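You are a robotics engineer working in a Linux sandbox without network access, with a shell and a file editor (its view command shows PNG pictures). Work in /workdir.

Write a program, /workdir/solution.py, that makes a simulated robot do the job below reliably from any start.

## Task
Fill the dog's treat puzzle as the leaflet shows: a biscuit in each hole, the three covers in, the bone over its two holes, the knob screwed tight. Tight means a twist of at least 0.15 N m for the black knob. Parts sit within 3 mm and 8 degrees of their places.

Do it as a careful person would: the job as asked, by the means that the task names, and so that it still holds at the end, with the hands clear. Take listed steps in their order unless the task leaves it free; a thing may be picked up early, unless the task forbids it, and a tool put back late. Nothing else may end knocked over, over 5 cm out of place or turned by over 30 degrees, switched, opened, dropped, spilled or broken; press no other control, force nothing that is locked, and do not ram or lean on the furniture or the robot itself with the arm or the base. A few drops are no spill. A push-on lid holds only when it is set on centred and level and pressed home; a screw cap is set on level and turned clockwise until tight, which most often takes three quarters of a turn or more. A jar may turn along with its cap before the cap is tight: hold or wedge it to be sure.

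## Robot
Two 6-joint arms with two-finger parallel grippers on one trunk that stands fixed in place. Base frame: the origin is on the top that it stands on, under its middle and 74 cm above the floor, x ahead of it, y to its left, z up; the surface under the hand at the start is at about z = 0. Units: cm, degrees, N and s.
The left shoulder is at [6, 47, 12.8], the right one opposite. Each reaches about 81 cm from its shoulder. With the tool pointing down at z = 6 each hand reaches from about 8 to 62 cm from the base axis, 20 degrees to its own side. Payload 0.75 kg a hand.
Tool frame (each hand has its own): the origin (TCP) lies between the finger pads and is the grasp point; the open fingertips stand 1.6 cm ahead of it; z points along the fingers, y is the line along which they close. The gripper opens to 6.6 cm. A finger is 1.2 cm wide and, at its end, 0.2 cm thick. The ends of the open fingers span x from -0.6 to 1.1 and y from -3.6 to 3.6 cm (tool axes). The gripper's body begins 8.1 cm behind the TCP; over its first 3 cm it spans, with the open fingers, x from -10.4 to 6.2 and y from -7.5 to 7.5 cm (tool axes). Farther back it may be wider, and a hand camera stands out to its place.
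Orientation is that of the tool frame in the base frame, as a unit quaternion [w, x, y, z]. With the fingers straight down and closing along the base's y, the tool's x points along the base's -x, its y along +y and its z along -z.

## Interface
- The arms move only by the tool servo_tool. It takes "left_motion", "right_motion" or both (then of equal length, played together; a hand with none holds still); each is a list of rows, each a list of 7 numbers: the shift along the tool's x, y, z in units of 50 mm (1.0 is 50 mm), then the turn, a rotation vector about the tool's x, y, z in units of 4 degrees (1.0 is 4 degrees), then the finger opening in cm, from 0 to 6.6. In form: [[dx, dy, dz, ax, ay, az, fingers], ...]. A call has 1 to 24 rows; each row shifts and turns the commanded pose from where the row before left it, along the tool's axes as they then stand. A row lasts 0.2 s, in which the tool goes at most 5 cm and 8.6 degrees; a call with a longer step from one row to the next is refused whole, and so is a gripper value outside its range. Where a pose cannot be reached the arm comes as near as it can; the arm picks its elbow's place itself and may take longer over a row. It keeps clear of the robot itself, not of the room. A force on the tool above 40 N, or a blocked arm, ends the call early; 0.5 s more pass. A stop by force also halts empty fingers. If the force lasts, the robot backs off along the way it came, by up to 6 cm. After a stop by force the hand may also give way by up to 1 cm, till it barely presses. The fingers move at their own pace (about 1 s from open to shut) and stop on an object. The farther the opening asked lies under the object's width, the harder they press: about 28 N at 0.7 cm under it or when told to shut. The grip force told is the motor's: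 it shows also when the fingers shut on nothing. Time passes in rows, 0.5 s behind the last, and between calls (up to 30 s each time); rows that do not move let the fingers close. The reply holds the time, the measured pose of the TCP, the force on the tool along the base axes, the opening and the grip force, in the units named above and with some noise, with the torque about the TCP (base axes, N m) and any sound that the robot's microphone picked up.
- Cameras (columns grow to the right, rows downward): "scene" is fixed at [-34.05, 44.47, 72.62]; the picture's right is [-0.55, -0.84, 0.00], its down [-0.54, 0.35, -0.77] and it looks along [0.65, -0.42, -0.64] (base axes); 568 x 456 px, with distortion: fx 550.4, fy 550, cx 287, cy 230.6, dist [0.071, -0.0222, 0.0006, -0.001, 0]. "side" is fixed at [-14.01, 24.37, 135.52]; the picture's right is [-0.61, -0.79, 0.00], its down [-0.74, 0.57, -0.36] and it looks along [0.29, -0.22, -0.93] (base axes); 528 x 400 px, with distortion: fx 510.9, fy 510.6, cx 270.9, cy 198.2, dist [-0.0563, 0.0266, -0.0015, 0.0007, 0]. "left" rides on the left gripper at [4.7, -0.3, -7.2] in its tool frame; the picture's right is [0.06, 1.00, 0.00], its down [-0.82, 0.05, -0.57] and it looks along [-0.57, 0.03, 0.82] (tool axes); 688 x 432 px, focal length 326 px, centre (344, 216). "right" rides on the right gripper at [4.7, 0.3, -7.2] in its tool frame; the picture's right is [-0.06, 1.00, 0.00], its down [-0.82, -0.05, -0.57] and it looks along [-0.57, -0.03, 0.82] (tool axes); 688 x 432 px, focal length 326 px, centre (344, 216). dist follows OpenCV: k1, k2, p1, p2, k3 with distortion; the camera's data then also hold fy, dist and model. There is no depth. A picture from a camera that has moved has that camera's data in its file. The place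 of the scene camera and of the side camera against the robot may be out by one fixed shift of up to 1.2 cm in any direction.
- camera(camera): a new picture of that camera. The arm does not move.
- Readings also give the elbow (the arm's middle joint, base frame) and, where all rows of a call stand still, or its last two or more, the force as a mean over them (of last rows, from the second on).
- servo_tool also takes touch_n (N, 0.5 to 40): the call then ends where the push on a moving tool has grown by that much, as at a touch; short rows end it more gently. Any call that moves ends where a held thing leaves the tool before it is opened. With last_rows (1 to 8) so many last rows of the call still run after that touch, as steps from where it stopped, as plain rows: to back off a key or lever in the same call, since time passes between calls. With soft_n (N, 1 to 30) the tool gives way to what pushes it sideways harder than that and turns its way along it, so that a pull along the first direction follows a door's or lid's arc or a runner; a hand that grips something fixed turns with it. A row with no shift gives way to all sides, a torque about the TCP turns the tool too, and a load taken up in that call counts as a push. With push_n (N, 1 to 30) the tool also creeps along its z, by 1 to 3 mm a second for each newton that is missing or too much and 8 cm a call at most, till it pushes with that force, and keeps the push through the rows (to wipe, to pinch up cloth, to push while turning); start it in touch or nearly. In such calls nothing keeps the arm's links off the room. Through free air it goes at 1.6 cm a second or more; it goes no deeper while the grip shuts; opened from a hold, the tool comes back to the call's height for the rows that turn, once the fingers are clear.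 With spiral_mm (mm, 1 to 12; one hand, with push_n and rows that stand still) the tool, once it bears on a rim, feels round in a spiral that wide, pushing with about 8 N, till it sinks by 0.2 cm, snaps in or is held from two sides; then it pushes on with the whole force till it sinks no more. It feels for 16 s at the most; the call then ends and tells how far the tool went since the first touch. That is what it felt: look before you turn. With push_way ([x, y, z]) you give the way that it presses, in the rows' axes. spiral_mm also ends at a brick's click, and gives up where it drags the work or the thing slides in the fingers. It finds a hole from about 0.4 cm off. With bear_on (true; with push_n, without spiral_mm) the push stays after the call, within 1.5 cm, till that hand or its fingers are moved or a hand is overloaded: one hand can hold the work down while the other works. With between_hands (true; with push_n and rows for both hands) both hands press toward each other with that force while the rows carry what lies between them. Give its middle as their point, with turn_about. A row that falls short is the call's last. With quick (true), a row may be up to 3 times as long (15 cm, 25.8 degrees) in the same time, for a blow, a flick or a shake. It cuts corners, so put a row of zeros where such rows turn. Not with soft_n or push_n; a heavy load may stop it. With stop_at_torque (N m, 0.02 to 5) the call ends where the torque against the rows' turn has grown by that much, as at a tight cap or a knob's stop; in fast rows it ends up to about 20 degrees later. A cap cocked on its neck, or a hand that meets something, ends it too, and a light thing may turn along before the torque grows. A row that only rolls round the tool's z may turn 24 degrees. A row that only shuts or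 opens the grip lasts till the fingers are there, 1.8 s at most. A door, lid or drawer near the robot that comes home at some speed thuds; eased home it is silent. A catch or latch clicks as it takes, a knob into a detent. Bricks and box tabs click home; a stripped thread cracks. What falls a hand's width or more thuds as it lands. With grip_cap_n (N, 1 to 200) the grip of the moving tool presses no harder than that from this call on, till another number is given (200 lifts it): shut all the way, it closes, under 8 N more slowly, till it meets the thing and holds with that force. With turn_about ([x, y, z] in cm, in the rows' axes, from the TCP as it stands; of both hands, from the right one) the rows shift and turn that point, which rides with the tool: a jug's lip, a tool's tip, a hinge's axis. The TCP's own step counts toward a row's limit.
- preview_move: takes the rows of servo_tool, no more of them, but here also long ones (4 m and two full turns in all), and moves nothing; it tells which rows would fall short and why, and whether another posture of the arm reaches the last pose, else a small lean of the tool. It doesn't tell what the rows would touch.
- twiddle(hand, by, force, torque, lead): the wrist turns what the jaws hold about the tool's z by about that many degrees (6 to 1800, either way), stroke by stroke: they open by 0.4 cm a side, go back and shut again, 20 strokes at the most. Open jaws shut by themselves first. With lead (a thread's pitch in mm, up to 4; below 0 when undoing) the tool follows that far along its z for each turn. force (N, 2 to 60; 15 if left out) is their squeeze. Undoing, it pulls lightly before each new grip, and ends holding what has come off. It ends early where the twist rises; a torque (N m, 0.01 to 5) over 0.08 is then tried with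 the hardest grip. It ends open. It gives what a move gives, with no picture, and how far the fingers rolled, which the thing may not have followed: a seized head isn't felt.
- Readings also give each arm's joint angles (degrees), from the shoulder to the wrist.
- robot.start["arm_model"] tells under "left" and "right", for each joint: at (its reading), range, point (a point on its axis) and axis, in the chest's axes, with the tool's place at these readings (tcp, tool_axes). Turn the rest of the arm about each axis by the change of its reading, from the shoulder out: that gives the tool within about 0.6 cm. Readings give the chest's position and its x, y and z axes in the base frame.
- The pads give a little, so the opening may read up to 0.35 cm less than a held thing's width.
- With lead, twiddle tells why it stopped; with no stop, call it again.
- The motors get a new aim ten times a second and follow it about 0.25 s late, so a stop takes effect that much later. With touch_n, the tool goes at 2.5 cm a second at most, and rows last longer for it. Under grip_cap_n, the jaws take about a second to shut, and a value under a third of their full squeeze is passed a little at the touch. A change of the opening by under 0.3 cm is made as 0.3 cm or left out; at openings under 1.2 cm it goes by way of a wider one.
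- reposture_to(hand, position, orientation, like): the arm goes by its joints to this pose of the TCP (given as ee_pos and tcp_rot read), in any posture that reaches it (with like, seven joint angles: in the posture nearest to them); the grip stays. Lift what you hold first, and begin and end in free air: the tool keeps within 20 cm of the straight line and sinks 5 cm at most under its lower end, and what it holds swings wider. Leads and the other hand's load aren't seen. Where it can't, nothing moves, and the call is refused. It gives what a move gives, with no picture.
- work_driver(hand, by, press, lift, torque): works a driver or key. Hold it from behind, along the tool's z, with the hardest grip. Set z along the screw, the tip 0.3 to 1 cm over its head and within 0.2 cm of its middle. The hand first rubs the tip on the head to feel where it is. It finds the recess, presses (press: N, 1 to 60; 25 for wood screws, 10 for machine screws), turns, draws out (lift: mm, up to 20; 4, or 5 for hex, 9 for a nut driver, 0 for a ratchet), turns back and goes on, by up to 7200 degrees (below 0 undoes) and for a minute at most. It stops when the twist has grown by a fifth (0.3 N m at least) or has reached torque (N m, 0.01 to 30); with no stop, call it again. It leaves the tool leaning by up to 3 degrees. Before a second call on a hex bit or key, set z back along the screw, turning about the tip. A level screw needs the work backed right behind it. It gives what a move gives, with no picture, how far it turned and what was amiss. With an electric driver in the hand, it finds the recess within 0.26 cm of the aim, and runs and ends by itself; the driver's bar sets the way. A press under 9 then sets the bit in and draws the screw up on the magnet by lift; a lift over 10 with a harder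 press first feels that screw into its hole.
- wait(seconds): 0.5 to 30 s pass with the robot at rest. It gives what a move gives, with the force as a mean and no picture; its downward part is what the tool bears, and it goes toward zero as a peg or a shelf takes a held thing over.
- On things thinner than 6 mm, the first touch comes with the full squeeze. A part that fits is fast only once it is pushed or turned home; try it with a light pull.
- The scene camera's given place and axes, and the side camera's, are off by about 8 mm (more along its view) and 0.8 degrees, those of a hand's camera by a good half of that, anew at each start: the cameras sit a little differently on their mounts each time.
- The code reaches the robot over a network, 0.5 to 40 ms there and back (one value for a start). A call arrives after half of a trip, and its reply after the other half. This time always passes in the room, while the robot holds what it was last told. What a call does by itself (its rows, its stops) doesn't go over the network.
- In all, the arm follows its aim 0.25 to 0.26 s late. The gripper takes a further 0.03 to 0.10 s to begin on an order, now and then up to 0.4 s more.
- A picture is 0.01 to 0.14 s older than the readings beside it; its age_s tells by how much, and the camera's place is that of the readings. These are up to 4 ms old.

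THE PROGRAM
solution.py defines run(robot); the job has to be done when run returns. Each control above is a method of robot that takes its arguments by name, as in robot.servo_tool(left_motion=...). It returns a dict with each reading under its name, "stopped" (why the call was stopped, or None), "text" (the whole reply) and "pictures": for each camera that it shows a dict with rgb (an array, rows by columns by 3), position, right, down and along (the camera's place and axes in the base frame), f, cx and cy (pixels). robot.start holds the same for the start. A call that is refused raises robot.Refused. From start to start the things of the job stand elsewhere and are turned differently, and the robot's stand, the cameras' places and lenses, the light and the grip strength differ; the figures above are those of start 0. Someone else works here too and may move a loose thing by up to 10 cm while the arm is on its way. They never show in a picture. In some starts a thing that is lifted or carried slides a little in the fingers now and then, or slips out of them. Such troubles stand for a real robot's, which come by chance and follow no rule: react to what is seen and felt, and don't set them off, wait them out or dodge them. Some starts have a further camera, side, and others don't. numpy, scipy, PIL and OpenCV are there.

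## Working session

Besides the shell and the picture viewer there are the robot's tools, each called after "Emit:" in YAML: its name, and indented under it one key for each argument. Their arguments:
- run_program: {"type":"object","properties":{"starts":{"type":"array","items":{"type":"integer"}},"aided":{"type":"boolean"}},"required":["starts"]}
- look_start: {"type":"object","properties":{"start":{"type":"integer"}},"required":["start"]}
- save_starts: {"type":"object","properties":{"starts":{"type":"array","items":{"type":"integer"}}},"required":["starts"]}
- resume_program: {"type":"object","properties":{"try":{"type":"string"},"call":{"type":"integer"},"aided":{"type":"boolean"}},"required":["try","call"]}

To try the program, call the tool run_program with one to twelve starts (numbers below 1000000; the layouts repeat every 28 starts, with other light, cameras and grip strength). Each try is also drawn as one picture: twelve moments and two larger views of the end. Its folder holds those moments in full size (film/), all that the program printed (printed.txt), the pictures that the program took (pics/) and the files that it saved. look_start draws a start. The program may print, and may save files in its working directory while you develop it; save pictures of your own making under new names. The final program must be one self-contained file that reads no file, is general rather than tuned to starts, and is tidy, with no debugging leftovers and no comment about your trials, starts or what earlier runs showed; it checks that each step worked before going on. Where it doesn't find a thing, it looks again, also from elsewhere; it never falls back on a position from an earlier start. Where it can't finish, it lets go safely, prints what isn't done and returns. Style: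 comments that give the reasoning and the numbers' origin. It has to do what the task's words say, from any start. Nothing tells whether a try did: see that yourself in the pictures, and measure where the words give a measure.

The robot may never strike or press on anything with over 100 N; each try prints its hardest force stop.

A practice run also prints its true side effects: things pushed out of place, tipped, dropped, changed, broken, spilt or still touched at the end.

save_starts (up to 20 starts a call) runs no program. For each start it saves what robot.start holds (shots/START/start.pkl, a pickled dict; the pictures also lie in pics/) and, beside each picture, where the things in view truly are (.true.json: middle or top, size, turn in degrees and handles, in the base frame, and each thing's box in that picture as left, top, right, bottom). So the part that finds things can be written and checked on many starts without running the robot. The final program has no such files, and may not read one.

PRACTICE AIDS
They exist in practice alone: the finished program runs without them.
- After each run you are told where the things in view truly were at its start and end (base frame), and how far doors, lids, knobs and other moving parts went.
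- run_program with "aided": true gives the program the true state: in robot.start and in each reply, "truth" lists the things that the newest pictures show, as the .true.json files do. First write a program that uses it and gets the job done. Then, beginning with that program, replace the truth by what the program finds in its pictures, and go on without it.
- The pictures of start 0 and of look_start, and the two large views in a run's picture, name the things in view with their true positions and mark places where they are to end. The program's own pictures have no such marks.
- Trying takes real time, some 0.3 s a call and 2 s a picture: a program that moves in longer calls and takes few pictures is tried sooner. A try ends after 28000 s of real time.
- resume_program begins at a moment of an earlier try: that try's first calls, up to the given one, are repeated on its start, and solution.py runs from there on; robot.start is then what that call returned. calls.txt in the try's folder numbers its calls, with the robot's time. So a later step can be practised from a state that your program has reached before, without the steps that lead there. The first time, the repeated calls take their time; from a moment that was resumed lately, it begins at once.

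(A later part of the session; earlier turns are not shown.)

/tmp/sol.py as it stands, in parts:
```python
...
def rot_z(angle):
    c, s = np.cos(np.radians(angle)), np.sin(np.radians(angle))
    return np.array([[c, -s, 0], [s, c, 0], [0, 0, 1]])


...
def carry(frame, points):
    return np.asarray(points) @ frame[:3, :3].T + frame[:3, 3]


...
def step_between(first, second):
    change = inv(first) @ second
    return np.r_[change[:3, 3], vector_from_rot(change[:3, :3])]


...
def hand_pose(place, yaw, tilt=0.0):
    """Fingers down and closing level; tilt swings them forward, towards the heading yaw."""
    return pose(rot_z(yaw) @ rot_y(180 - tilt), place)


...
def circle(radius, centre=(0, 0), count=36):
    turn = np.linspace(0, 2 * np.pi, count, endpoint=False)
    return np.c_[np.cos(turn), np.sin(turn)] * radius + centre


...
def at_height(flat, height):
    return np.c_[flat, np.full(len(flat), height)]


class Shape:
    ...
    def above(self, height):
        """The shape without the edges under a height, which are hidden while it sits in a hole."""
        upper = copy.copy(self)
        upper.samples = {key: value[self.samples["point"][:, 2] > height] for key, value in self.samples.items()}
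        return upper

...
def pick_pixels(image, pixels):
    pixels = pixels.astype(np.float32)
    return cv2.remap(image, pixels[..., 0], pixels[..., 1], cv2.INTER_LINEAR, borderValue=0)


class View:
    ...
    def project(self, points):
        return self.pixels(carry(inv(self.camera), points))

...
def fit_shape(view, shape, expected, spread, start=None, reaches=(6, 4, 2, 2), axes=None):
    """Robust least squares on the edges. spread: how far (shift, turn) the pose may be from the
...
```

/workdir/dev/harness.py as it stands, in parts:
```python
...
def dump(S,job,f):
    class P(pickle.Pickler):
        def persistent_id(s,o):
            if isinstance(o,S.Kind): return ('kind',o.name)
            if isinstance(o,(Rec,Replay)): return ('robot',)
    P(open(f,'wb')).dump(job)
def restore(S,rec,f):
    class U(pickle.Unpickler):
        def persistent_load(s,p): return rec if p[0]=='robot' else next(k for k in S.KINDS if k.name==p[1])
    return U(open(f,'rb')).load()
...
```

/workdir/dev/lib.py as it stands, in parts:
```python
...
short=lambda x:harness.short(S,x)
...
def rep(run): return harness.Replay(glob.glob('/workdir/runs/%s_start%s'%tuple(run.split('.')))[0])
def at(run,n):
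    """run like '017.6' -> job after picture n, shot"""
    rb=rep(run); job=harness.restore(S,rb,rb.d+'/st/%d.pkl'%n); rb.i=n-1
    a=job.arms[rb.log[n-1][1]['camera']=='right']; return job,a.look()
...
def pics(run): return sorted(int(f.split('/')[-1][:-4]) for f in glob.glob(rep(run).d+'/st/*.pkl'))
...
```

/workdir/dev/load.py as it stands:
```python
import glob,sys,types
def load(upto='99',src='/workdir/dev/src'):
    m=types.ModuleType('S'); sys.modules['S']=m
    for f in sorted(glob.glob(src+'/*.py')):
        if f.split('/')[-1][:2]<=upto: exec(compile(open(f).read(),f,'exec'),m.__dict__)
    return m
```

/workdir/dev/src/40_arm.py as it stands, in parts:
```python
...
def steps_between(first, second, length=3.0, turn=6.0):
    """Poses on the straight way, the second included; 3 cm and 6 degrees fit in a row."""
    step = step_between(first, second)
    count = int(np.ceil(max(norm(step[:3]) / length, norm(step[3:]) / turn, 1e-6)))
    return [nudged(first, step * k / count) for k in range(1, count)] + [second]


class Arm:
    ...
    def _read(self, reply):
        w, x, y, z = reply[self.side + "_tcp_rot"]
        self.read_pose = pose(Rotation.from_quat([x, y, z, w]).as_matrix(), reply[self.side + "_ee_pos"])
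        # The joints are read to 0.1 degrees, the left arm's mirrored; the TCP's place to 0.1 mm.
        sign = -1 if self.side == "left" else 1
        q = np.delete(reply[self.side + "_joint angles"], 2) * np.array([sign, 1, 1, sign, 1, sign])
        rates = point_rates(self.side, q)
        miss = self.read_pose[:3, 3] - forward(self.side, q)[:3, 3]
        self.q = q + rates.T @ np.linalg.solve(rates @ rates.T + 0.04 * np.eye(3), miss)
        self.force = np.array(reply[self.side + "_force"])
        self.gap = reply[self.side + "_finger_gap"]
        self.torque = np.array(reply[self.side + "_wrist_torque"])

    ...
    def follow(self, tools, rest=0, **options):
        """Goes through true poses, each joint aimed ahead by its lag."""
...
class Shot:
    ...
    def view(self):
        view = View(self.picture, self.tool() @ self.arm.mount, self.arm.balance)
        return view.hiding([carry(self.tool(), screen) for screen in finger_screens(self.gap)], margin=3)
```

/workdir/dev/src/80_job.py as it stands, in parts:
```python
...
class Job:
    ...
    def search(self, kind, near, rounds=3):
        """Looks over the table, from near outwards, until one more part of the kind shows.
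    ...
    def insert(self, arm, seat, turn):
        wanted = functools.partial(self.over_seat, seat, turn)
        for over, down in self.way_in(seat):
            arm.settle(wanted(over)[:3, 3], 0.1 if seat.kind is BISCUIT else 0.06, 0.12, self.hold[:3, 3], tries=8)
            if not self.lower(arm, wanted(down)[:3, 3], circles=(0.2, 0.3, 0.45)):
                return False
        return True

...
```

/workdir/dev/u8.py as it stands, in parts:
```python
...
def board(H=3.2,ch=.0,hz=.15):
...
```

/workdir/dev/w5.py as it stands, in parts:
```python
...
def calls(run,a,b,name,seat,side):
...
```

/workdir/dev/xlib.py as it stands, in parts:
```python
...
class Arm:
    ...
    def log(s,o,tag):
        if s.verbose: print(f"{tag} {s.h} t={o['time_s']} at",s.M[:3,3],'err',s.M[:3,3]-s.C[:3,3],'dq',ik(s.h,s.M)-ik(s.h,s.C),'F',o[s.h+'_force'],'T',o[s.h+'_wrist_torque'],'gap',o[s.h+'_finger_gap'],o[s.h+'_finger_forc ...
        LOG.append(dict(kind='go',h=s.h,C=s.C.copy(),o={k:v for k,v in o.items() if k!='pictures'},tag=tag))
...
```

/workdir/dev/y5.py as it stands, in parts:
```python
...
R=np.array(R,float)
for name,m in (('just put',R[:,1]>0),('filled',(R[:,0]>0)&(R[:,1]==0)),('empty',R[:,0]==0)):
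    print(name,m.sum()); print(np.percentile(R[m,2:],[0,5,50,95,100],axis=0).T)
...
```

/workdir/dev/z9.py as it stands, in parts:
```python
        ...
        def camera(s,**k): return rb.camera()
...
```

```bash
cd /workdir/dev; cat > exp.py <<'EOF'
import sys,pickle,time,numpy as np
from load import load
def run(robot):
    sys.stdout=open('out.txt','w',buffering=1)
    S=load(); arm=S.Arm(robot,'left'); other=S.Arm(robot,'right'); sh=S.SHOULDER['left']*(1,1,0)
    other.follow(S.steps_between(other.tool,S.hand_pose((38,-44,18),0)),2)
    arm.opening=4.0
    arm.follow(S.steps_between(arm.tool,S.hand_pose(sh+S.rot_z(-20)@(30,0,12),-20)),4)
    R=[]; t=time.time()
    def rows(tools,gap):
        last=arm.aim; out=[]
        for T in tools: out.append([*map(float,S.step_between(last,T)/(5,5,5,4,4,4)),gap]); last=T
        return out
    b=-20
    for gap in (4.0,6.6):
     for z in (1.5,2.2,3,3.7,4.5,5.5,6.5,8,9.5,11) if gap<5 else (3,6.5):
      for tilt in (-32,-16,0,16,32):
        for yaw in (-90,-60,-30,0,30,60,90,120,155) if gap<5 else (0,90):
            rs=list(range(25,4,-1))
            tools=[S.hand_pose(sh+S.rot_z(b)@(29,0,z+3),b+yaw/2,tilt/2)]+[S.hand_pose(sh+S.rot_z(b)@(r,0,z),b+yaw,tilt) for r in rs]
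            try: o=robot.preview_move(left_motion=rows(tools,gap))
            except robot.Refused as e: print('refused',e); continue
            R.append((gap,z,tilt,yaw,[None]+rs,o['text']))
    pickle.dump(R,open('prev.pkl','wb')); print(len(R),time.time()-t)
EOF
cat > ../solution.py <<'EOF'
import sys
sys.path.insert(0,'/workdir/dev')
from exp import run
EOF
```

```text
(no output)
```

Emit:
run_program:
  starts: [0]
  aided: true

```text
start 0: the program ran to its end; ended at 12 s after 472 calls; force stops 0; side effects: none; picture: runs/025_start0/film.png
truly, at the start (base frame, cm): treat puzzle board middle [32.6, 2.9, 3.2], turned -102.0 degrees; round dog biscuit middle [52.0, 29.5, 0.8], turned -111.0 degrees; round dog biscuit middle [13.4, 14.2, 0.8], turned -65.0 degrees; round dog biscuit middle [18.0, 32.0, 0.8], turned 168.0 degrees; round dog biscuit middle [44.4, 29.8, 0.8], turned 33.0 degrees; round dog biscuit middle [10.6, 27.5, 0.8], turned -10.0 degrees; round cover middle [43.7, -20.1, 1.7], turned 164.0 degrees; square cover middle [17.7, -19.0, 1.7], turned -106.0 degrees; triangle cover middle [27.4, -31.3, 1.7], turned 42.0 degrees; wooden bone middle [31.6, 25.9, 0.8], turned 176.0 degrees; black knob middle [12.5, 2.5, 1.1], turned 104.0 degrees; leaflet middle [61.4, -9.7, 13.3], turned -81.0 degrees
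truly, at the end (base frame, cm): treat puzzle board middle [32.6, 2.9, 3.2], turned -102.0 degrees; round dog biscuit middle [52.0, 29.5, 0.8], turned -111.0 degrees; round dog biscuit middle [13.4, 14.2, 0.8], turned -65.0 degrees; round dog biscuit middle [18.0, 32.0, 0.8], turned 168.0 degrees; round dog biscuit middle [44.4, 29.8, 0.8], turned 33.0 degrees; round dog biscuit middle [10.6, 27.5, 0.8], turned -10.0 degrees; round cover middle [43.7, -20.1, 1.7], turned 164.0 degrees; square cover middle [17.7, -19.0, 1.7], turned -106.0 degrees; triangle cover middle [27.4, -31.3, 1.7], turned 42.0 degrees; wooden bone middle [31.6, 25.9, 0.8], turned 176.0 degrees; black knob middle [12.5, 2.5, 1.1], turned 104.0 degrees; leaflet middle [61.4, -9.7, 13.3], turned -81.0 degrees
```

```bash
cd /workdir/dev; cat ../runs/025_start0/out.txt | tail -3 | cut -c1-200; cat > k2.py <<'EOF'
from lib import *
import pickle,re,collections
R=pickle.load(open('/workdir/runs/025_start0/prev.pkl','rb')); B={}; why=collections.Counter()
for g,z,t,y,rs,txt in R:
    m=re.search(r'\(row (\d+): (.*?); short by ([\d.]+) cm and ([\d.]+)',txt)
    if not m: B[g,z,t,y]=5; why['none']+=1; continue
    why[m[2]]+=1; r=rs[int(m[1])-1]; B[g,z,t,y]=99 if r is None else r+float(m[3])
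if __name__=='__main__':
  print(why); print(R[5][-1][:600])
  for t in (-32,-16,0,16,32):
    print('tilt',t)
    for z in (1.5,2.2,3,3.7,4.5,5.5,6.5,8,9.5,11): print('%4.1f'%z,' '.join('%4.1f'%B.get((4.0,z,t,y),0) for y in (-90,-60,-30,0,30,60,90,120,155)),[B.get((6.6,z,t,y)) for y in (0,90)] if z in (3,6.5) else '')
EOF
OMP_NUM_THREADS=1 python k2.py
```

```text
470 74.89499878883362
Counter({"the arm would meet the robot's body": 470})
left hand would fall short: row 13, 14, 15, 16, 17, 18, 19, 20, 21, 22 (row 13: the arm would meet the robot's body; short by 0.6 cm and 0.0 degrees; no clear posture reaches the last pose from here)
tilt -32
 1.5 18.4 15.1 13.2 11.8 12.5 14.6 17.5 20.5 24.7 
 2.2 17.8 15.1 13.5 12.1 12.7 14.4 17.2 20.4 24.8 
 3.0 17.2 15.1 13.6 12.5 13.1 14.4 17.2 19.9 24.8 [12.5, 17.2]
 3.7 15.9 15.0 13.7 12.8 13.2 14.2 15.6 17.4 24.8 
 4.5 15.6 15.0 13.8 13.0 13.6 14.2 15.5 17.4 24.7 
 5.5 15.5 14.7 14.0 13.0 13.6 14.2 15.2 17.1 23.6 
 6.5 15.3 14.6 14.0 13.0 13.6 14.2 14.8 16.6 19.3 [13.0, 14.8]
 8.0 14.5 14.2 14.0 13.1 13.6 14.1 14.2 14.9 18.0 
 9.5 13.5 13.7 13.4 12.4 13.0 13.6 13.6 13.0 16.4 
11.0  9.9  9.4  8.5  8.0  8.9  9.4  9.1 12.0 13.6 
tilt -16
 1.5 18.4 16.1 14.4 12.5 13.4 15.7 17.5 19.5 22.5 
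 2.2 16.0 16.1 14.4 12.5 13.4 15.7 16.0 17.1 21.8 
 3.0 15.9 16.1 14.4 12.5 13.4 15.7 15.9 17.1 18.2 [12.5, 15.9]
 3.7 15.8 15.8 14.2 12.5 13.2 15.5 15.8 17.1 17.7 
 4.5 15.6 15.6 13.9 12.5 13.2 15.1 15.6 16.9 17.2 
 5.5 15.5 15.2 13.9 12.7 13.3 14.9 15.3 16.4 16.4 
 6.5 15.1 14.9 13.9 12.7 13.3 14.6 14.9 15.6 15.5 [12.7, 14.9]
 8.0 14.4 14.4 13.8 12.7 13.4 14.2 14.2 14.5 13.9 
 9.5 13.6 14.0 13.7 12.7 13.3 14.0 13.6 13.3 12.4 
11.0  9.1  9.1  8.4  7.7  8.5  9.5  9.3  9.5 10.4 
tilt 0
 1.5 16.0 16.8 15.9 13.9 15.1 16.8 16.0 16.7 15.5 
 2.2 16.0 16.8 15.9 13.9 15.2 16.8 16.0 16.7 15.5 
 3.0 15.9 16.8 15.9 13.9 15.2 16.8 15.9 16.7 15.5 [13.9, 15.9]
 3.7 15.9 16.7 15.7 13.7 14.9 16.7 15.9 16.5 15.2 
 4.5 15.8 16.2 15.1 13.1 14.3 16.1 15.8 16.2 14.9 
 5.5 15.4 15.8 14.7 12.9 13.9 15.6 15.4 15.7 14.5 
 6.5 14.9 15.2 14.4 12.8 13.8 15.1 14.9 15.2 14.0 [12.8, 14.9]
 8.0 14.4 14.5 13.9 12.5 13.4 14.4 14.2 14.2 13.2 
 9.5 13.6 13.8 13.4 12.0 13.1 13.7 13.6 13.5 12.6 
11.0  8.8  9.0  8.5  7.4  8.1  8.9  8.9  8.8  7.8 
tilt 16
 1.5 17.5 19.5 17.8 19.6 18.1 19.3 18.4 15.8 13.9 
 2.2 16.0 17.2 17.4 19.1 17.8 17.4 16.0 16.0 13.9 
 3.0 15.9 17.2 17.1 18.1 16.5 17.5 15.9 15.8 13.9 [18.1, 15.9]
 3.7 15.8 17.2 17.1 15.2 16.5 17.4 15.8 15.7 13.7 
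 4.5 15.6 17.1 16.9 14.9 16.2 17.3 15.6 15.5 13.7 
 5.5 15.3 16.4 15.6 13.7 14.9 16.4 15.5 15.2 13.5 
 6.5 14.9 15.7 14.9 13.1 14.4 15.7 15.2 14.8 13.4 [13.1, 15.2]
 8.0 14.2 14.7 14.1 12.7 13.4 14.6 14.5 14.2 13.1 
 9.5 13.6 13.7 13.1 11.9 12.5 13.5 13.7 13.7 13.0 
11.0  9.4  9.3  8.8  7.0  9.7  9.5  9.1  8.6  7.6 
tilt 32
 1.5 17.6 20.4 19.9 21.0 19.5 20.7 18.4 14.9 12.9 
 2.2 17.2 20.2 19.5 21.0 19.0 20.6 17.8 15.1 12.9 
 3.0 17.0 19.9 18.7 21.0 19.0 20.1 15.9 15.1 13.0 [21.0, 15.9]
 3.7 15.6 17.4 18.7 21.0 19.0 17.9 15.9 15.1 13.0 
 4.5 15.5 17.4 18.7 20.9 18.7 17.9 15.6 14.9 13.2 
 5.5 15.2 17.3 17.7 16.1 17.4 17.8 15.4 14.7 13.2 
 6.5 14.8 16.5 16.2 15.9 15.5 16.7 15.3 14.5 13.2 [15.9, 15.3]
 8.0 14.2 15.1 14.4 14.7 14.4 15.1 14.7 14.1 13.4 
 9.5 13.7 13.7 13.7 12.7 13.7 13.5 13.7 13.7 13.2 
11.0  9.2 11.9 13.1 11.5 13.2 11.6  9.9  9.1  7.9 
```

```bash
cd /workdir/dev; cat > k3.py <<'EOF'
from k2 import *
from scipy.optimize import least_squares
K=[k for k in B if k[0]==4.0 and k[1]<10.5]; Y=np.array([B[k] for k in K])
T=np.array([S.hand_pose((0,0,z),y,t) for g,z,t,y in K])
def bound(p,R,H):
    sp=p.reshape(-1,4); sp=np.vstack([sp,sp*(1,-1,1,1)])
    P=np.einsum('kij,sj->ksi',T[:,:3,:3],sp[:,:3])+T[:,None,:3,3]
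    dz=np.maximum(P[...,2]-H,0); rho=abs(sp[:,3])
    rr=np.where(dz<rho,R+np.sqrt(np.maximum(rho**2-dz**2,0)),R-(dz-rho)*6)
    return (np.sqrt(np.maximum(rr.clip(0)**2-P[...,1]**2,0))-P[...,0]).max(1)
rng=np.random.default_rng(0)
for n,base in ((3,[[.3,2.5,0,2],[1,3,-4,3],[4.5,0,-7.5,3]]),(4,[[.3,2.5,0,2],[1,3,-4,3],[4.5,0,-7.5,3],[-6,4,-9,3]]),(5,[[.3,2.5,0,2],[1,3,-4,3],[4.5,0,-7.5,3],[-6,4,-9,3],[0,5,-8,3]])):
    best=None
    for k in range(25):
        x0=np.r_[np.ravel(base)+rng.normal(0,.8,4*n),10+rng.normal(0,.5),7.5+rng.normal(0,.5)]
        r=least_squares(lambda x:bound(x[:-2],*x[-2:])-Y,x0,loss='soft_l1',f_scale=.3,max_nfev=60)
        if best is None or r.cost<best.cost: best=r
    print(n,best.cost,np.percentile(best.fun,[0,2,10,50,90,98,100]),best.x[-2:]); print(best.x[:-2].reshape(-1,4))
EOF
OMP_NUM_THREADS=1 python k3.py
```

```text
3 37.93165130797921 [-2.7  -1.85 -0.68  0.02  0.66  1.65  2.5 ] [6.93 6.72]
[[  0.19   1.82   0.43   5.63]
 [ -0.12   2.08  -4.53   7.51]
 [ -1.09  -2.07 -12.43  10.89]]
4 31.65319085880446 [-2.38 -1.69 -0.6   0.    0.72  1.09  3.68] [6.51 6.45]
[[  0.19   1.88   0.     6.27]
 [ -0.2    2.44  -5.86   8.29]
 [  7.61  -1.27  -9.01   3.4 ]
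 [ -9.     7.55 -10.17   3.58]]
5 24.597714277125284 [-2.54 -0.78 -0.57  0.01  0.62  0.92  3.73] [8.23 7.21]
[[  0.21   1.77   0.06   4.48]
 [ -0.19   2.11  -4.97   6.31]
 [  6.69   0.65  -8.71   2.52]
 [ -9.17   4.33 -10.38   2.82]
 [  0.01   6.96  -9.99   4.92]]
```

```bash
cd /workdir/dev; cat > k4.py <<'EOF'
from lib import *
import re
rb=rep('024.20'); job=harness.restore(S,rb,rb.d+'/st/%d.pkl'%pics('024.20')[-1]); a=job.arms[0]
for n in range(486,507):
    nm,kw,o=rb.log[n-1]; a._read(o); print(n,nm,short(a.tool),'gap',a.gap,'F',a.force,'T',a.torque,[(t['centre'],t['yaw']) for t in o.get('truth',[]) if 'knob' in t['name']] if nm=='camera' else '')
for d in sorted(glob.glob('/workdir/runs/024_start*')):
    t=open(d+'/out.txt').read(); t=t[t.index(' tighten'):]
    print(d[-2:],' '.join(re.findall(r'fingers 0 200 -> None gap ([\d.]+)',t)),'|',re.findall(r'twist.*-> ([-\d.]+)',t))
EOF
OMP_NUM_THREADS=1 python k4.py; OMP_NUM_THREADS=1 python lib.py 024.16:67,94 024.23:267 024.20:493
```

```text
Traceback (most recent call last):
  File "/workdir/dev/k4.py", line 5, in <module>
    nm,kw,o=rb.log[n-1]; a._read(o); print(n,nm,short(a.tool),'gap',a.gap,'F',a.force,'T',a.torque,[(t['centre'],t['yaw']) for t in o.get('truth',[]) if 'knob' in t['name']] if nm=='camera' else '')
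                         ~~~~~~~^^^
  File "/workdir/dev/src/40_arm.py", line 51, in _read
    w, x, y, z = reply[self.side + "_tcp_rot"]
                 ~~~~~^^^^^^^^^^^^^^^^^^^^^^^^
KeyError: 'left_tcp_rot'
```

View /workdir/view/m1.png

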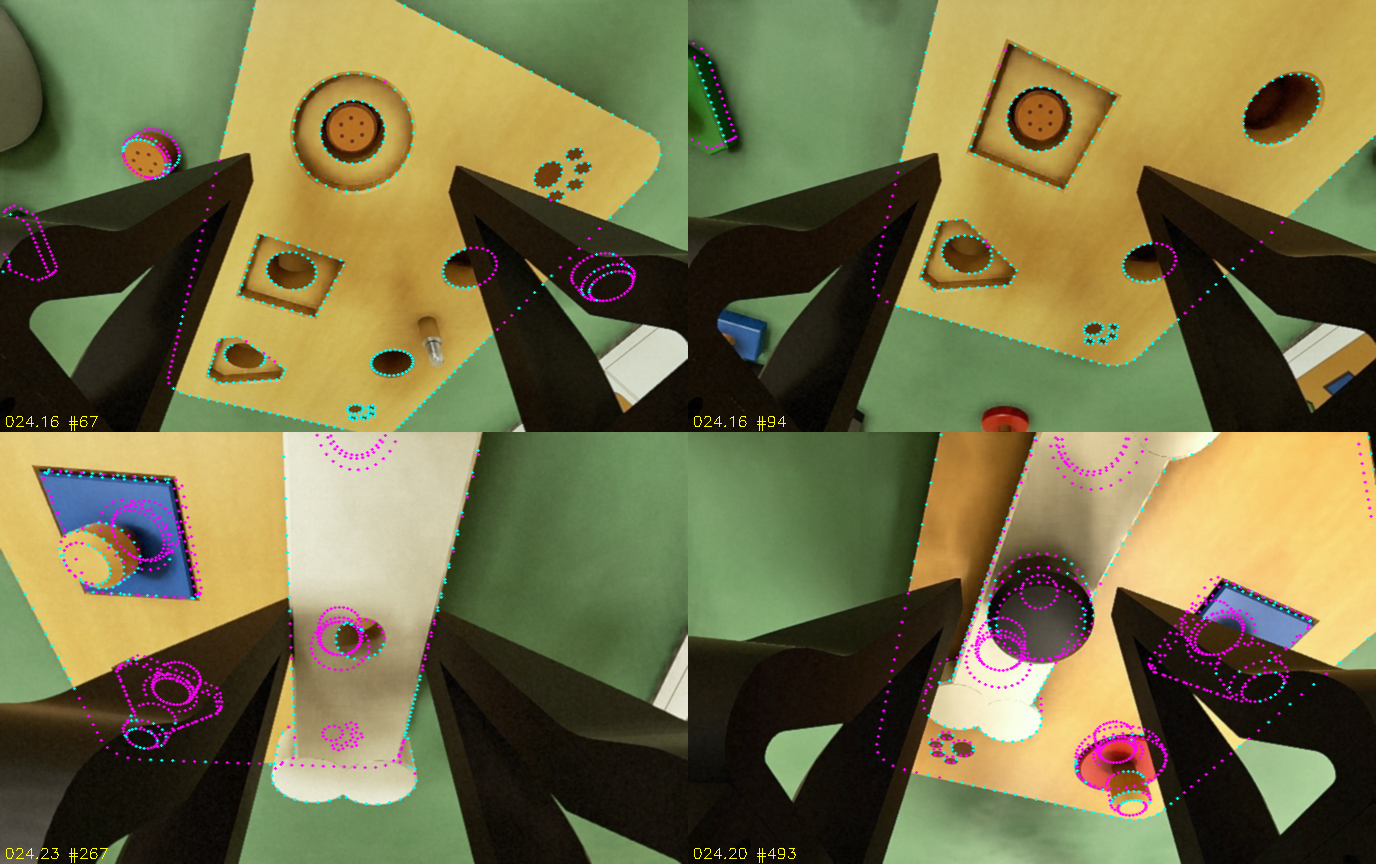

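```bash
cd /workdir/dev; sed -i "s/nm,kw,o=rb.log\[n-1\]; a._read(o); print/nm,kw,o=rb.log[n-1]; nm=='camera' or a._read(o); print/" k4.py; OMP_NUM_THREADS=1 python k4.py | cut -c1-190; cat > k5.py <<'EOF'
from lib import *
import re,pickle
R=[]
for d in sorted(glob.glob('/workdir/runs/02[14]_start*')):
    run=d.split('/')[-1].replace('_start','.')
    for l in open(d+'/out.txt'):
        m=re.search(r'^#(\d+) +check_seat _ (.*biscuit.*) ->',l)
        if not m: continue
        n=int(m[1]); job,sh=at(run,n); sc=job.scene; v=sh.view()
        log=np.log(v.shade**2+6); red=log[...,0]-log[...,1]; blue=log[...,2]-log[...,1]; br=(v.shade**2).max(2)
        for i,seat in enumerate(sc.seats[:5]):
            P=sc.board@seat.local
            px=v.project(S.carry(P,S.at_height(np.vstack([S.circle(r,count=12) for r in (.2,.4,.6,.8)]),1.5)))[None]
            if (S.pick_pixels(v.free,px)>.99).mean()<.9: continue
            ray=v.camera[:3,3]-P[:3,3]; ang=np.degrees(np.arccos(ray[2]/np.linalg.norm(ray)))
            ring=v.project(S.carry(sc.board,S.at_height(S.circle(3.4,seat.local[:2,3],24),0)))[None]; rf=S.pick_pixels(v.free*v.maps['wood'],ring)[0]>.9
            if not rf.any(): continue
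            med=lambda im:np.median(S.pick_pixels(im,px)); w=lambda im:np.median(S.pick_pixels(im,ring)[0][rf])
            f=S.fit_shape(v,S.BISCUIT.shape.above(1.2),P,[.3,.3,.5,6,6,.1])
            R.append((run,n,i,seat.filled or seat.name==m[2],seat.name==m[2],ang,med(v.maps['biscuit']),med(red),med(blue),med(br),w(red),w(blue),w(br),f.score))
pickle.dump(R,open('holes.pkl','wb'))
A=np.array([r[3:] for r in R],float); print('ang map red blue br wred wblue wbr score')
for name,m in (('just put',A[:,1]>0),('filled',(A[:,0]>0)&(A[:,1]==0)&(A[:,2]<40)),('empty',(A[:,0]==0)&(A[:,2]<50))):
    print(name,m.sum()); print(np.percentile(A[m,2:],[0,5,50,95,100],axis=0))
for r in R:
    if r[4] and r[6]<.95: print(r[:3],np.array(r[5:]))
EOF
OMP_NUM_THREADS=1 python k5.py
```

```text
486 camera [29.30 5.32 21.61|-98.6 179.8] gap 6.57 F [-2.6  8.1 -2.2] T [ 0.08 -0.02 -0.11] [([36.9, 3.8, 6.2], -136.0)]
487 servo_tool [36.57 4.00 7.72|-62.5 179.8] gap 4.78 F [ 3.  -6.6  1.3] T [0.06 0.06 0.01] 
488 servo_tool [36.60 4.04 7.62|-31.4 179.8] gap 3.11 F [ 4.  -8.2  1.6] T [ 0.09  0.07 -0.03] 
489 servo_tool [36.70 3.87 7.57|146.2 179.9] gap 3.11 F [-5.   7.7  0.1] T [-0.19 -0.03 -0.29] 
490 servo_tool [36.67 3.92 7.58|2.2 179.8] gap 4.81 F [-4.4  7.2 -1. ] T [-0.07 -0.05 -0.09] 
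491 servo_tool [36.72 3.84 7.96|87.4 179.9] gap 4.81 F [-6.6  9.1 -1.8] T [-0.11 -0.05 -0.11] 
492 servo_tool [36.69 3.95 7.79|138.3 179.8] gap 4.81 F [ 1.8 -3.1 -1.9] T [-0.17 -0.01 -0.05] 
493 camera [36.69 3.95 7.79|138.3 179.8] gap 4.81 F [ 1.8 -3.1 -1.9] T [-0.17 -0.01 -0.05] [([36.9, 3.8, 6.2], 74.0)]
494 servo_tool [36.72 3.86 7.95|-19.7 179.9] gap 4.81 F [-4.2  3.7 -2.5] T [ 0.05 -0.05  0.07] 
495 servo_tool [36.79 3.72 8.11|101.7 179.6] gap 4.81 F [-0.4 -0.4 -0.5] T [ 0.15 -0.03  0.05] 
496 servo_tool [36.80 3.62 8.31|108.3 179.4] gap 4.81 F [-5.3  5.2 -2.5] T [-0.03 -0.11  0.05] 
497 servo_tool [36.61 3.52 8.28|58.5 179.2] gap 3.02 F [-0.8 -1.9  1.2] T [0.19 0.2  0.04] 
498 servo_tool [36.58 3.50 8.28|54.4 179.2] gap 3.02 F [-3.5  3.8 -1.5] T [-0.02 -0.22  0.29] 
499 servo_tool [36.57 3.47 8.30|52.9 179.0] gap 3.02 F [-4.9  3.8 -2.8] T [-0.15 -0.17  0.38] 
500 servo_tool [36.51 3.41 8.30|51.4 178.8] gap 3.0 F [-5.6  5.7 -4.4] T [-0.25 -0.04  0.19] 
501 servo_tool [36.40 3.32 8.31|51.0 178.6] gap 2.92 F [-5.8  6.2 -5.3] T [-0.2  -0.08  0.2 ] 
502 servo_tool [36.18 2.96 8.36|72.7 178.1] gap 2.57 F [-2.7  1.6 -2.4] T [0.09 0.04 0.06] 
503 servo_tool [35.96 2.50 8.45|84.6 177.4] gap 0.0 F [ 0.3  0.7 -0.6] T [-0.06 -0.12 -0.03] 
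504 servo_tool [35.95 2.50 8.46|84.1 177.4] gap 1.0 F [-0.2  0.2 -0.5] T [-0.04  0.02 -0.04] 
505 servo_tool [36.01 2.55 10.95|59.2 177.7] gap 1.0 F [-4.6  5.8 -3.3] T [-0.09 -0.02  0.02] 
506 servo_tool [36.03 2.55 13.66|61.8 177.7] gap 6.6 F [-3.   3.8 -4.5] T [-0.1  -0.04  0.06] 
11 3.08 3.11 3.04 3.11 3.08 3.04 3.11 3.08 | ['0.14', '0.45']
12 3.06 3.10 3.10 3.06 3.10 3.10 3.06 3.10 | ['0.10', '0.50']
14 3.09 3.09 3.06 3.09 3.09 3.06 3.09 3.06 | ['0.07', '0.40']
16 3.04 3.09 3.09 3.07 3.09 3.09 3.07 3.09 | ['0.13', '0.44']
18 3.07 3.07 3.10 3.07 3.07 3.10 3.07 3.10 | ['0.10', '0.42']
19 3.10 3.07 3.10 3.07 3.10 3.10 3.07 3.10 | ['0.06', '0.40']
20 3.11 3.09 3.07 3.10 3.08 3.08 3.11 3.02 3.09 3.10 | ['0.06', '0.06', '0.38']
22 3.10 3.08 3.10 3.10 3.05 3.10 3.10 3.08 3.08 3.10 | ['0.12', '0.31', '0.10', '0.44']
23 3.08 3.10 3.05 3.10 3.10 3.05 3.10 3.08 | ['0.10', '0.42']
24 3.07 3.09 3.07 3.07 3.09 3.07 3.07 3.08 | ['0.10', '0.52']
27 3.08 3.08 3.08 3.10 3.08 3.05 3.10 3.10 | ['0.14', '0.49']
t4 3.08 3.08 3.08 3.08 3.04 3.08 3.08 3.08 | ['0.10', '0.43']
ang map red blue br wred wblue wbr score
just put 113
[[  3.3    0.57   0.54  -1.45  79.74   0.14  -0.97 164.57   0.51]
 [  8.81   0.83   0.56  -1.23  95.11   0.15  -0.91 174.54   0.65]
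 [ 15.62   1.     0.69  -1.12 164.1    0.24  -0.77 217.69   0.88]
 [ 30.95   1.     0.79  -1.   207.39   0.35  -0.68 245.73   0.98]
 [ 34.51   1.     0.9   -0.92 221.66   0.42  -0.61 260.68   1.  ]]
filled 32
[[ 25.16   0.74   0.59  -1.27 102.69   0.13  -0.86 173.17   0.6 ]
 [ 30.66   1.     0.62  -1.27 109.09   0.15  -0.83 186.88   0.62]
 [ 33.83   1.     0.71  -1.19 158.99   0.25  -0.79 213.5    0.87]
 [ 39.26   1.     0.77  -1.05 204.32   0.31  -0.58 247.85   0.95]
 [ 39.38   1.     0.78  -1.03 215.25   0.36  -0.52 250.29   0.96]]
empty 97
[[ 32.24   0.     0.18  -1.33   5.26   0.17  -1.02 141.47   0.  ]
 [ 33.74   0.     0.23  -1.25   5.83   0.2   -0.98 153.11   0.  ]
 [ 39.84   0.05   0.58  -0.97  54.01   0.31  -0.85 190.85   0.22]
 [ 45.01   0.79   0.8   -0.05  91.63   0.43  -0.68 238.87   0.38]
 [ 49.69   0.99   0.9   -0.04 106.82   0.45  -0.57 261.38   0.51]]
('021.12', 63, 0) [  9.51   0.83   0.54  -1.11 203.56   0.14  -0.7  239.12   0.86]
('021.12', 85, 1) [ 10.     0.92   0.55  -1.12 208.79   0.14  -0.73 241.2    0.77]
('021.16', 67, 0) [ 15.77   0.57   0.55  -1.08 166.44   0.15  -0.76 197.16   0.77]
('021.17', 65, 0) [ 12.62   0.88   0.56  -1.02 197.53   0.17  -0.66 233.74   0.72]
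('024.12', 64, 0) [ 15.62   0.84   0.54  -1.11 206.45   0.15  -0.73 238.8    0.97]
('024.12', 86, 1) [ 14.95   0.83   0.55  -1.11 198.14   0.15  -0.74 228.32   0.97]
('024.16', 67, 0) [ 16.03   0.66   0.56  -1.14 167.71   0.15  -0.78 197.04   0.92]
('024.16', 94, 1) [ 15.93   0.8    0.61  -1.19 152.02   0.19  -0.82 185.46   0.92]
('024.16', 144, 3) [ 15.92   0.79   0.64  -1.06 133.37   0.14  -0.77 195.33   0.73]
('024.23', 88, 1) [ 15.7    0.93   0.6   -1.07 176.23   0.2   -0.82 207.31   0.98]
```

```bash
cd /workdir/dev; cat z4.py w5.py; awk '/^#5[0-9] |^#6[0-3] /' ../runs/024_start4/out.txt | cut -c1-200;  awk '/^#15[0-9] |^#16[0-2] /' ../runs/024_start4/out.txt | cut -c1-200; awk '/^#30[5-9] |^#31[0-9] |^#32[0-2] /' ../runs/024_start4/out.txt | cut -c1-200
```

```text
from lib import *
import re,sys
def ctx(L,n):
    c=[l for l in L if (m:=re.match(r'#(\d+) t\d+ +(\w+)',l)) and int(m[1])<n and m[2] in ('take','put_in','tighten','put_down','search','inspect')]
    return ' '.join(c[-1].split()[2:7])[:40] if c else ''
for d in sorted(glob.glob('/workdir/runs/%s_start*'%sys.argv[1])):
    run=sys.argv[1]+'.'+d.split('start')[1]; rb=rep(run); L=open(d+'/out.txt').read().split('\n'); last=None; out=[]
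    for n,(nm,kw,r) in enumerate(rb.log,1):
        B=[t for t in r.get('truth',[]) if 'board' in t['name']]
        if not B: continue
        b=np.r_[B[0]['centre'][:2],B[0]['yaw']]
        if last is not None and (np.linalg.norm((b-last)[:2])>.15 or abs(b[2]-last[2])>1.1): out.append('%d %s %s F%.0f'%(n,ctx(L,n),b-last,max(np.linalg.norm(r.get(s+'_force',[0])) for s in S.SHOULDER))); last=b
        if last is None: last=b
    print(run,*out[:8],sep='\n   ')
from lib import *
import sys
def calls(run,a,b,name,seat,side):
    rb=rep(run)
    for n in range(a,b+1):
        nm,kw,r=rb.log[n-1]; tr=r.get('truth',[])
        B=[t for t in tr if 'board' in t['name']]; c=[t for t in tr if name in t['name']]
        if not B or not c: print(n,nm); continue
        B=S.upright(*B[0]['centre'][:2],3.5,B[0]['yaw']); hole=S.carry(B,(*seat,0))
        t=min(c,key=lambda t:np.linalg.norm(np.array(t['centre'][:2])-hole[:2]))
        rows=np.array(kw.get(side+'_motion',[[0]*7])).sum(0)
        print(n,nm[:5],'rows',rows[:3]*5,'off',np.array(t['centre'][:2])-hole[:2],'foot',t['foot_top_z'][0],'yaw %.0f'%(t['yaw']-S.yaw_of(B)),'tilt',t['tilt'],r.get(side+'_force'),r.get(side+'_ee_pos'))
if __name__=='__main__': calls('017.0',340,354,'triangle',(9.2,-4.8),'right')
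#51 t98 put_in R biscuit under the round cover _
#51 t98  line_up R biscuit under the round cover _
#54     measure_hold _ -> True hold [ 0.42 -0.02  2.41] axis [-16.4   -0.02 -54.9 ] at [20.71 -17.58 8.47|-14.7 0.3] [([20.3, -17.8, 9.5], -46.0, 1)]
#54     track_board _ -> True [31.15 -15.25 3.35|-14.6 0.2]
#55     settle [ 21.19 -16.99   4.07] 0.10 0.20 [ 0.42 -0.02  2.41] -> True 0 calls miss [ 0.01 -0.05 -0.12]
#56     measure_hold _ -> True hold [ 0.47 -0.01  2.36] axis [-16.83  -0.07 -54.77] at [21.15 -16.99 4.22|-14.4 1.2] [([20.8, -17.2, 5.3], -45.0, 0)]
#56     track_board _ -> True [31.21 -15.23 3.30|-14.6 0.2]
#58     settle [ 21.25 -16.98   2.72] 0.10 0.12 [ 0.47 -0.01  2.36] -> True 2 calls miss [ 0.02 -0.02 -0.01]
#60     lower R [ 21.25 -16.98   2.12] -> True 2 calls miss [-0.04  0.02  0.03] F [1.  1.  1.8]
#60    insert R biscuit under the round cover _ -> True 
#61    fingers 2.90 -> None gap 2.34
#150     measure_hold _ -> True hold [0.5  0.   2.59] axis [-14.8   -0.03 -55.35] at [27.29 -9.17 8.31|-44.1 2.4] [([26.9, -9.0, 9.3], 14.0, 2)]
#150     track_board _ -> True [30.31 -15.38 3.44|-15.0 0.0]
#154     settle [26.97 -9.31  4.14] 0.10 0.20 [0.5  0.   2.59] -> True 3 calls miss [ 0.01 -0.03  0.19]
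#155     measure_hold _ -> True hold [ 0.6  -0.    2.45] axis [-15.71  -0.13 -55.1 ] at [26.89 -9.16 4.06|-45.0 1.1] [([26.5, -9.1, 5.0], 13.0, 1)]
#155     track_board _ -> True [30.35 -15.42 3.44|-14.9 0.1]
#158     settle [26.99 -9.35  3.64] 0.10 0.12 [ 0.6  -0.    2.45] -> True 3 calls miss [-0.08  0.03 -0.01]
#160     lower L [26.99 -9.35  2.92] -> True 2 calls miss [0.07 0.   0.16] F [ 3.8 -7.1  2.2]
#160    insert L first biscuit under the bone _ -> True 
#161    fingers 2.90 -> None gap 2.38
#311     settle [ 31.77 -10.24   6.65] 0.06 0.12 [ 0.69 -0.    2.56] -> True 7 calls miss [-0.01  0.02 -0.02]
#313     lower L [ 31.77 -10.24   5.85] -> True 2 calls miss [ 0.05 -0.09 -0.03] F [  6.  -17.1   0.4]
#314     settle [ 31.77 -10.25   5.25] 0.06 0.12 [ 0.69 -0.    2.56] -> True 1 calls miss [ 0.01 -0.01 -0.01]
```

```bash
cd /workdir/dev; grep -h "fingers 2.90" ../runs/024_start*/out.txt | awk '{print $NF}' | tr '\n' ' '; cat > k6.py <<'EOF'
from w5 import *
calls('024.4',56,65,'biscuit',(-9.2,-4.2),'right')
calls('024.4',157,164,'biscuit',(-4.8,5),'left')
calls('024.4',304,324,'bone',(0,5),'left')
rb=rep('024.4')
for n in (60,61,62,63,160,161,162): o=rb.log[n-1][2]; print(n,o['time_s'],[(o[s+'_finger_gap'],o[s+'_finger_force']) for s in S.SHOULDER],[(t['centre'],t['yaw']) for t in o['truth'] if 'board' in t['name']])
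EOF
OMP_NUM_THREADS=1 python k6.py | cut -c1-170
```

```text
2.87 2.87 2.87 2.87 2.87 2.88 2.84 2.84 2.84 2.84 2.88 2.85 2.85 2.85 2.91 2.86 2.86 2.89 2.86 2.86 2.87 2.84 2.87 2.87 2.87 2.84 2.94 2.87 2.51 2.94 2.93 2.29 2.96 2.92 2.85 2.85 2.85 2.85 2.85 2.85 2.88 2.85 2.77 2.92 2.88 2.86 2.86 2.86 2.84 2.86 2.86 2.86 2.86 2.86 2.86 2.34 2.89 2.85 2.38 2.85 56 camer rows [0 0 0] off [-0.09 -0.08] foot 4.5 yaw -32 tilt 0 None None
57 servo rows [ 0.29 -0.1   1.44] off [0.01 0.12] foot 3.0 yaw -32 tilt 0 [-0.5, 0.9, 2.8] [21.01, -17.13, 4.78]
58 servo rows [-0.5  -0.02 -0.31] off [-0.09  0.02] foot 3.0 yaw -32 tilt 1 [-3.1, -4.7, -0.8] [20.92, -17.28, 4.78]
59 servo rows [ 0.72 -0.02  0.6 ] off [-0.09  0.02] foot 2.8 yaw -32 tilt 0 [-0.3, 2.1, 4.2] [20.96, -17.33, 4.54]
60 servo rows [0.11 0.24 0.33] off [-0.09 -0.08] foot 2.4 yaw -32 tilt 0 [1.0, 1.0, 1.8] [20.95, -17.34, 4.14]
61 servo rows [0. 0. 0.] off [-0.09 -0.08] foot 2.3 yaw -32 tilt 0 [0.0, 2.0, 6.2] [20.95, -17.35, 4.12]
62 servo rows [-1.67  0.04 -3.42] off [ 0.01 -0.18] foot 4.3 yaw -32 tilt 3 [2.6, 1.6, -14.2] [20.87, -17.51, 6.14]
63 servo rows [ 0.   -0.12 -2.59] off [0.04 0.05] foot 1.0 yaw -43 tilt 0 [1.0, -0.5, -5.3] [20.76, -17.82, 9.42]
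64 camer rows [0 0 0] off [0.04 0.05] foot 1.0 yaw -43 tilt 0 None None
65 servo rows [0.18 0.02 0.04] off [0.04 0.05] foot 1.0 yaw -43 tilt 0 [-1.2, -1.0, -4.0] [20.6, -17.83, 9.49]
157 servo rows [ 0.49 -0.42  0.07] off [0.05 0.09] foot 3.7 yaw 27 tilt 1 [3.6, -5.9, 1.1] [27.46, -7.81, 5.97]
158 servo rows [-0.19 -0.05  0.58] off [ 0.05 -0.01] foot 3.7 yaw 27 tilt 2 [-2.6, 8.5, 0.3] [27.49, -7.91, 6.01]
159 servo rows [ 0.33 -0.03  0.09] off [-0.05 -0.01] foot 3.4 yaw 27 tilt 2 [3.9, -8.6, 1.3] [27.42, -7.89, 5.63]
160 servo rows [0.14 0.07 0.64] off [-0.05  0.09] foot 2.8 yaw 27 tilt 2 [3.8, -7.1, 2.2] [27.36, -7.86, 5.11]
161 servo rows [0. 0. 0.] off [0.15 0.09] foot 1.0 yaw 29 tilt 0 [2.2, -3.2, 2.9] [27.38, -7.86, 5.07]
162 servo rows [-1.15 -0.41 -3.33] off [-0.05 -0.21] foot 1.0 yaw 35 tilt 0 [-0.5, 0.1, -4.0] [27.29, -7.96, 7.15]
163 servo rows [-0.17 -0.17 -3.9 ] off [-0.05 -0.21] foot 1.0 yaw 35 tilt 0 [1.5, -4.3, -3.3] [27.09, -7.58, 10.91]
164 camer rows [0 0 0] off [-0.05 -0.21] foot 1.0 yaw 35 tilt 0 None None
304 camer rows [0 0 0] off [-0.01  0.05] foot 6.9 yaw 0 tilt 2 None None
305 servo rows [ 0.51 -0.4   0.71] off [ 0.09 -0.15] foot 6.8 yaw 0 tilt 1 [3.9, -7.7, 2.1] [31.94, -8.63, 8.8]
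306 servo rows [ 0.03  0.02 -0.02] off [ 0.09 -0.15] foot 6.8 yaw 0 tilt 1 [3.0, -6.3, 1.8] [31.94, -8.64, 8.78]
307 servo rows [ 0.01  0.03 -0.09] off [-0.01  0.05] foot 6.0 yaw 0 tilt 2 [5.6, -14.2, 1.5] [31.87, -8.48, 8.08]
308 servo rows [-0.05 -0.25  0.33] off [ 0.09 -0.15] foot 6.5 yaw 0 tilt 1 [-6.0, 17.9, -2.5] [31.94, -8.7, 8.53]
309 servo rows [-0.07  0.07 -0.4 ] off [ 0.09 -0.15] foot 6.8 yaw 0 tilt 1 [-6.8, 15.9, -2.7] [31.93, -8.63, 8.79]
310 servo rows [ 0.    0.14 -0.35] off [-0.01  0.05] foot 6.2 yaw 0 tilt 2 [6.7, -16.6, 1.2] [31.85, -8.47, 8.3]
311 servo rows [-0.1  -0.08  0.6 ] off [ 0.09 -0.15] foot 6.6 yaw 0 tilt 1 [-5.7, 15.4, -2.8] [31.92, -8.64, 8.65]
312 servo rows [-0.02  0.19 -0.31] off [ 0.09 -0.15] foot 6.6 yaw 0 tilt 1 [3.3, -10.1, 1.4] [31.93, -8.66, 8.65]
313 servo rows [0.08 0.05 0.2 ] off [-0.01 -0.05] foot 5.8 yaw 0 tilt 2 [6.0, -17.1, 0.4] [31.86, -8.53, 7.87]
314 servo rows [-0.03  0.09  0.77] off [ 0.09 -0.05] foot 5.2 yaw -1 tilt 2 [4.3, -12.4, -0.4] [31.91, -8.59, 7.25]
315 servo rows [ 0.08 -0.01  0.31] off [ 0.09 -0.15] foot 5.1 yaw -1 tilt 2 [2.1, -8.9, -0.3] [31.92, -8.65, 7.15]
316 servo rows [0.09 0.06 0.25] off [ 0.09 -0.15] foot 4.7 yaw -1 tilt 2 [5.3, -18.5, 2.2] [31.93, -8.66, 6.77]
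317 servo rows [0.1  0.01 0.33] off [ 0.09 -0.15] foot 4.8 yaw -1 tilt 1 [6.3, -18.0, 4.2] [31.94, -8.63, 6.77]
318 servo rows [ 0.12 -0.03  0.5 ] off [ 0.09 -0.15] foot 4.8 yaw -1 tilt 1 [-0.3, -1.3, 4.2] [31.93, -8.62, 6.76]
319 servo rows [0.09 0.01 0.29] off [ 0.09 -0.15] foot 4.8 yaw -1 tilt 1 [2.9, -11.2, 8.5] [31.93, -8.62, 6.76]
320 servo rows [ 0.39 -0.45  0.17] off [ 0.09 -0.15] foot 4.8 yaw -1 tilt 1 [-7.2, 20.4, 2.1] [31.94, -8.57, 6.75]
321 servo rows [-0.21  0.27  0.5 ] off [ 0.09 -0.15] foot 4.8 yaw -1 tilt 1 [0.8, -7.5, 11.9] [31.94, -8.57, 6.75]
322 servo rows [ 0.35 -0.26 -0.2 ] off [ 0.11 -0.13] foot 3.9 yaw -0 tilt 7 [4.4, -10.7, 10.0] [32.22, -8.8, 6.61]
323 servo rows [-0.28  0.07 -0.92] off [-0.09 -0.03] foot 3.5 yaw 1 tilt 4 [8.4, -19.9, 0.5] [32.04, -8.75, 5.76]
324 servo rows [0.06 0.14 0.01] off [-0.09  0.07] foot 3.5 yaw -0 tilt 3 [10.1, -22.2, -1.0] [32.07, -8.65, 5.72]
60 106.2 [(2.54, 0.1), (2.26, 11.3)] [([30.8, -15.1, 3.2], -13.0)]
61 112.0 [(2.54, 0.0), (2.34, 0.0)] [([30.8, -15.1, 3.2], -13.0)]
62 113.5 [(2.54, 0.0), (2.34, 0.1)] [([30.7, -15.2, 4.4], -13.0)]
63 114.8 [(2.54, 0.0), (6.59, 0.2)] [([30.1, -15.3, 3.2], -14.0)]
160 230.5 [(2.26, 10.9), (6.55, 0.0)] [([30.1, -15.3, 3.2], -14.0)]
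161 236.2 [(2.38, 0.0), (6.55, 0.1)] [([30.1, -15.3, 3.2], -14.0)]
162 237.7 [(2.85, 0.1), (6.55, 0.1)] [([30.0, -14.9, 3.2], -14.0)]
```

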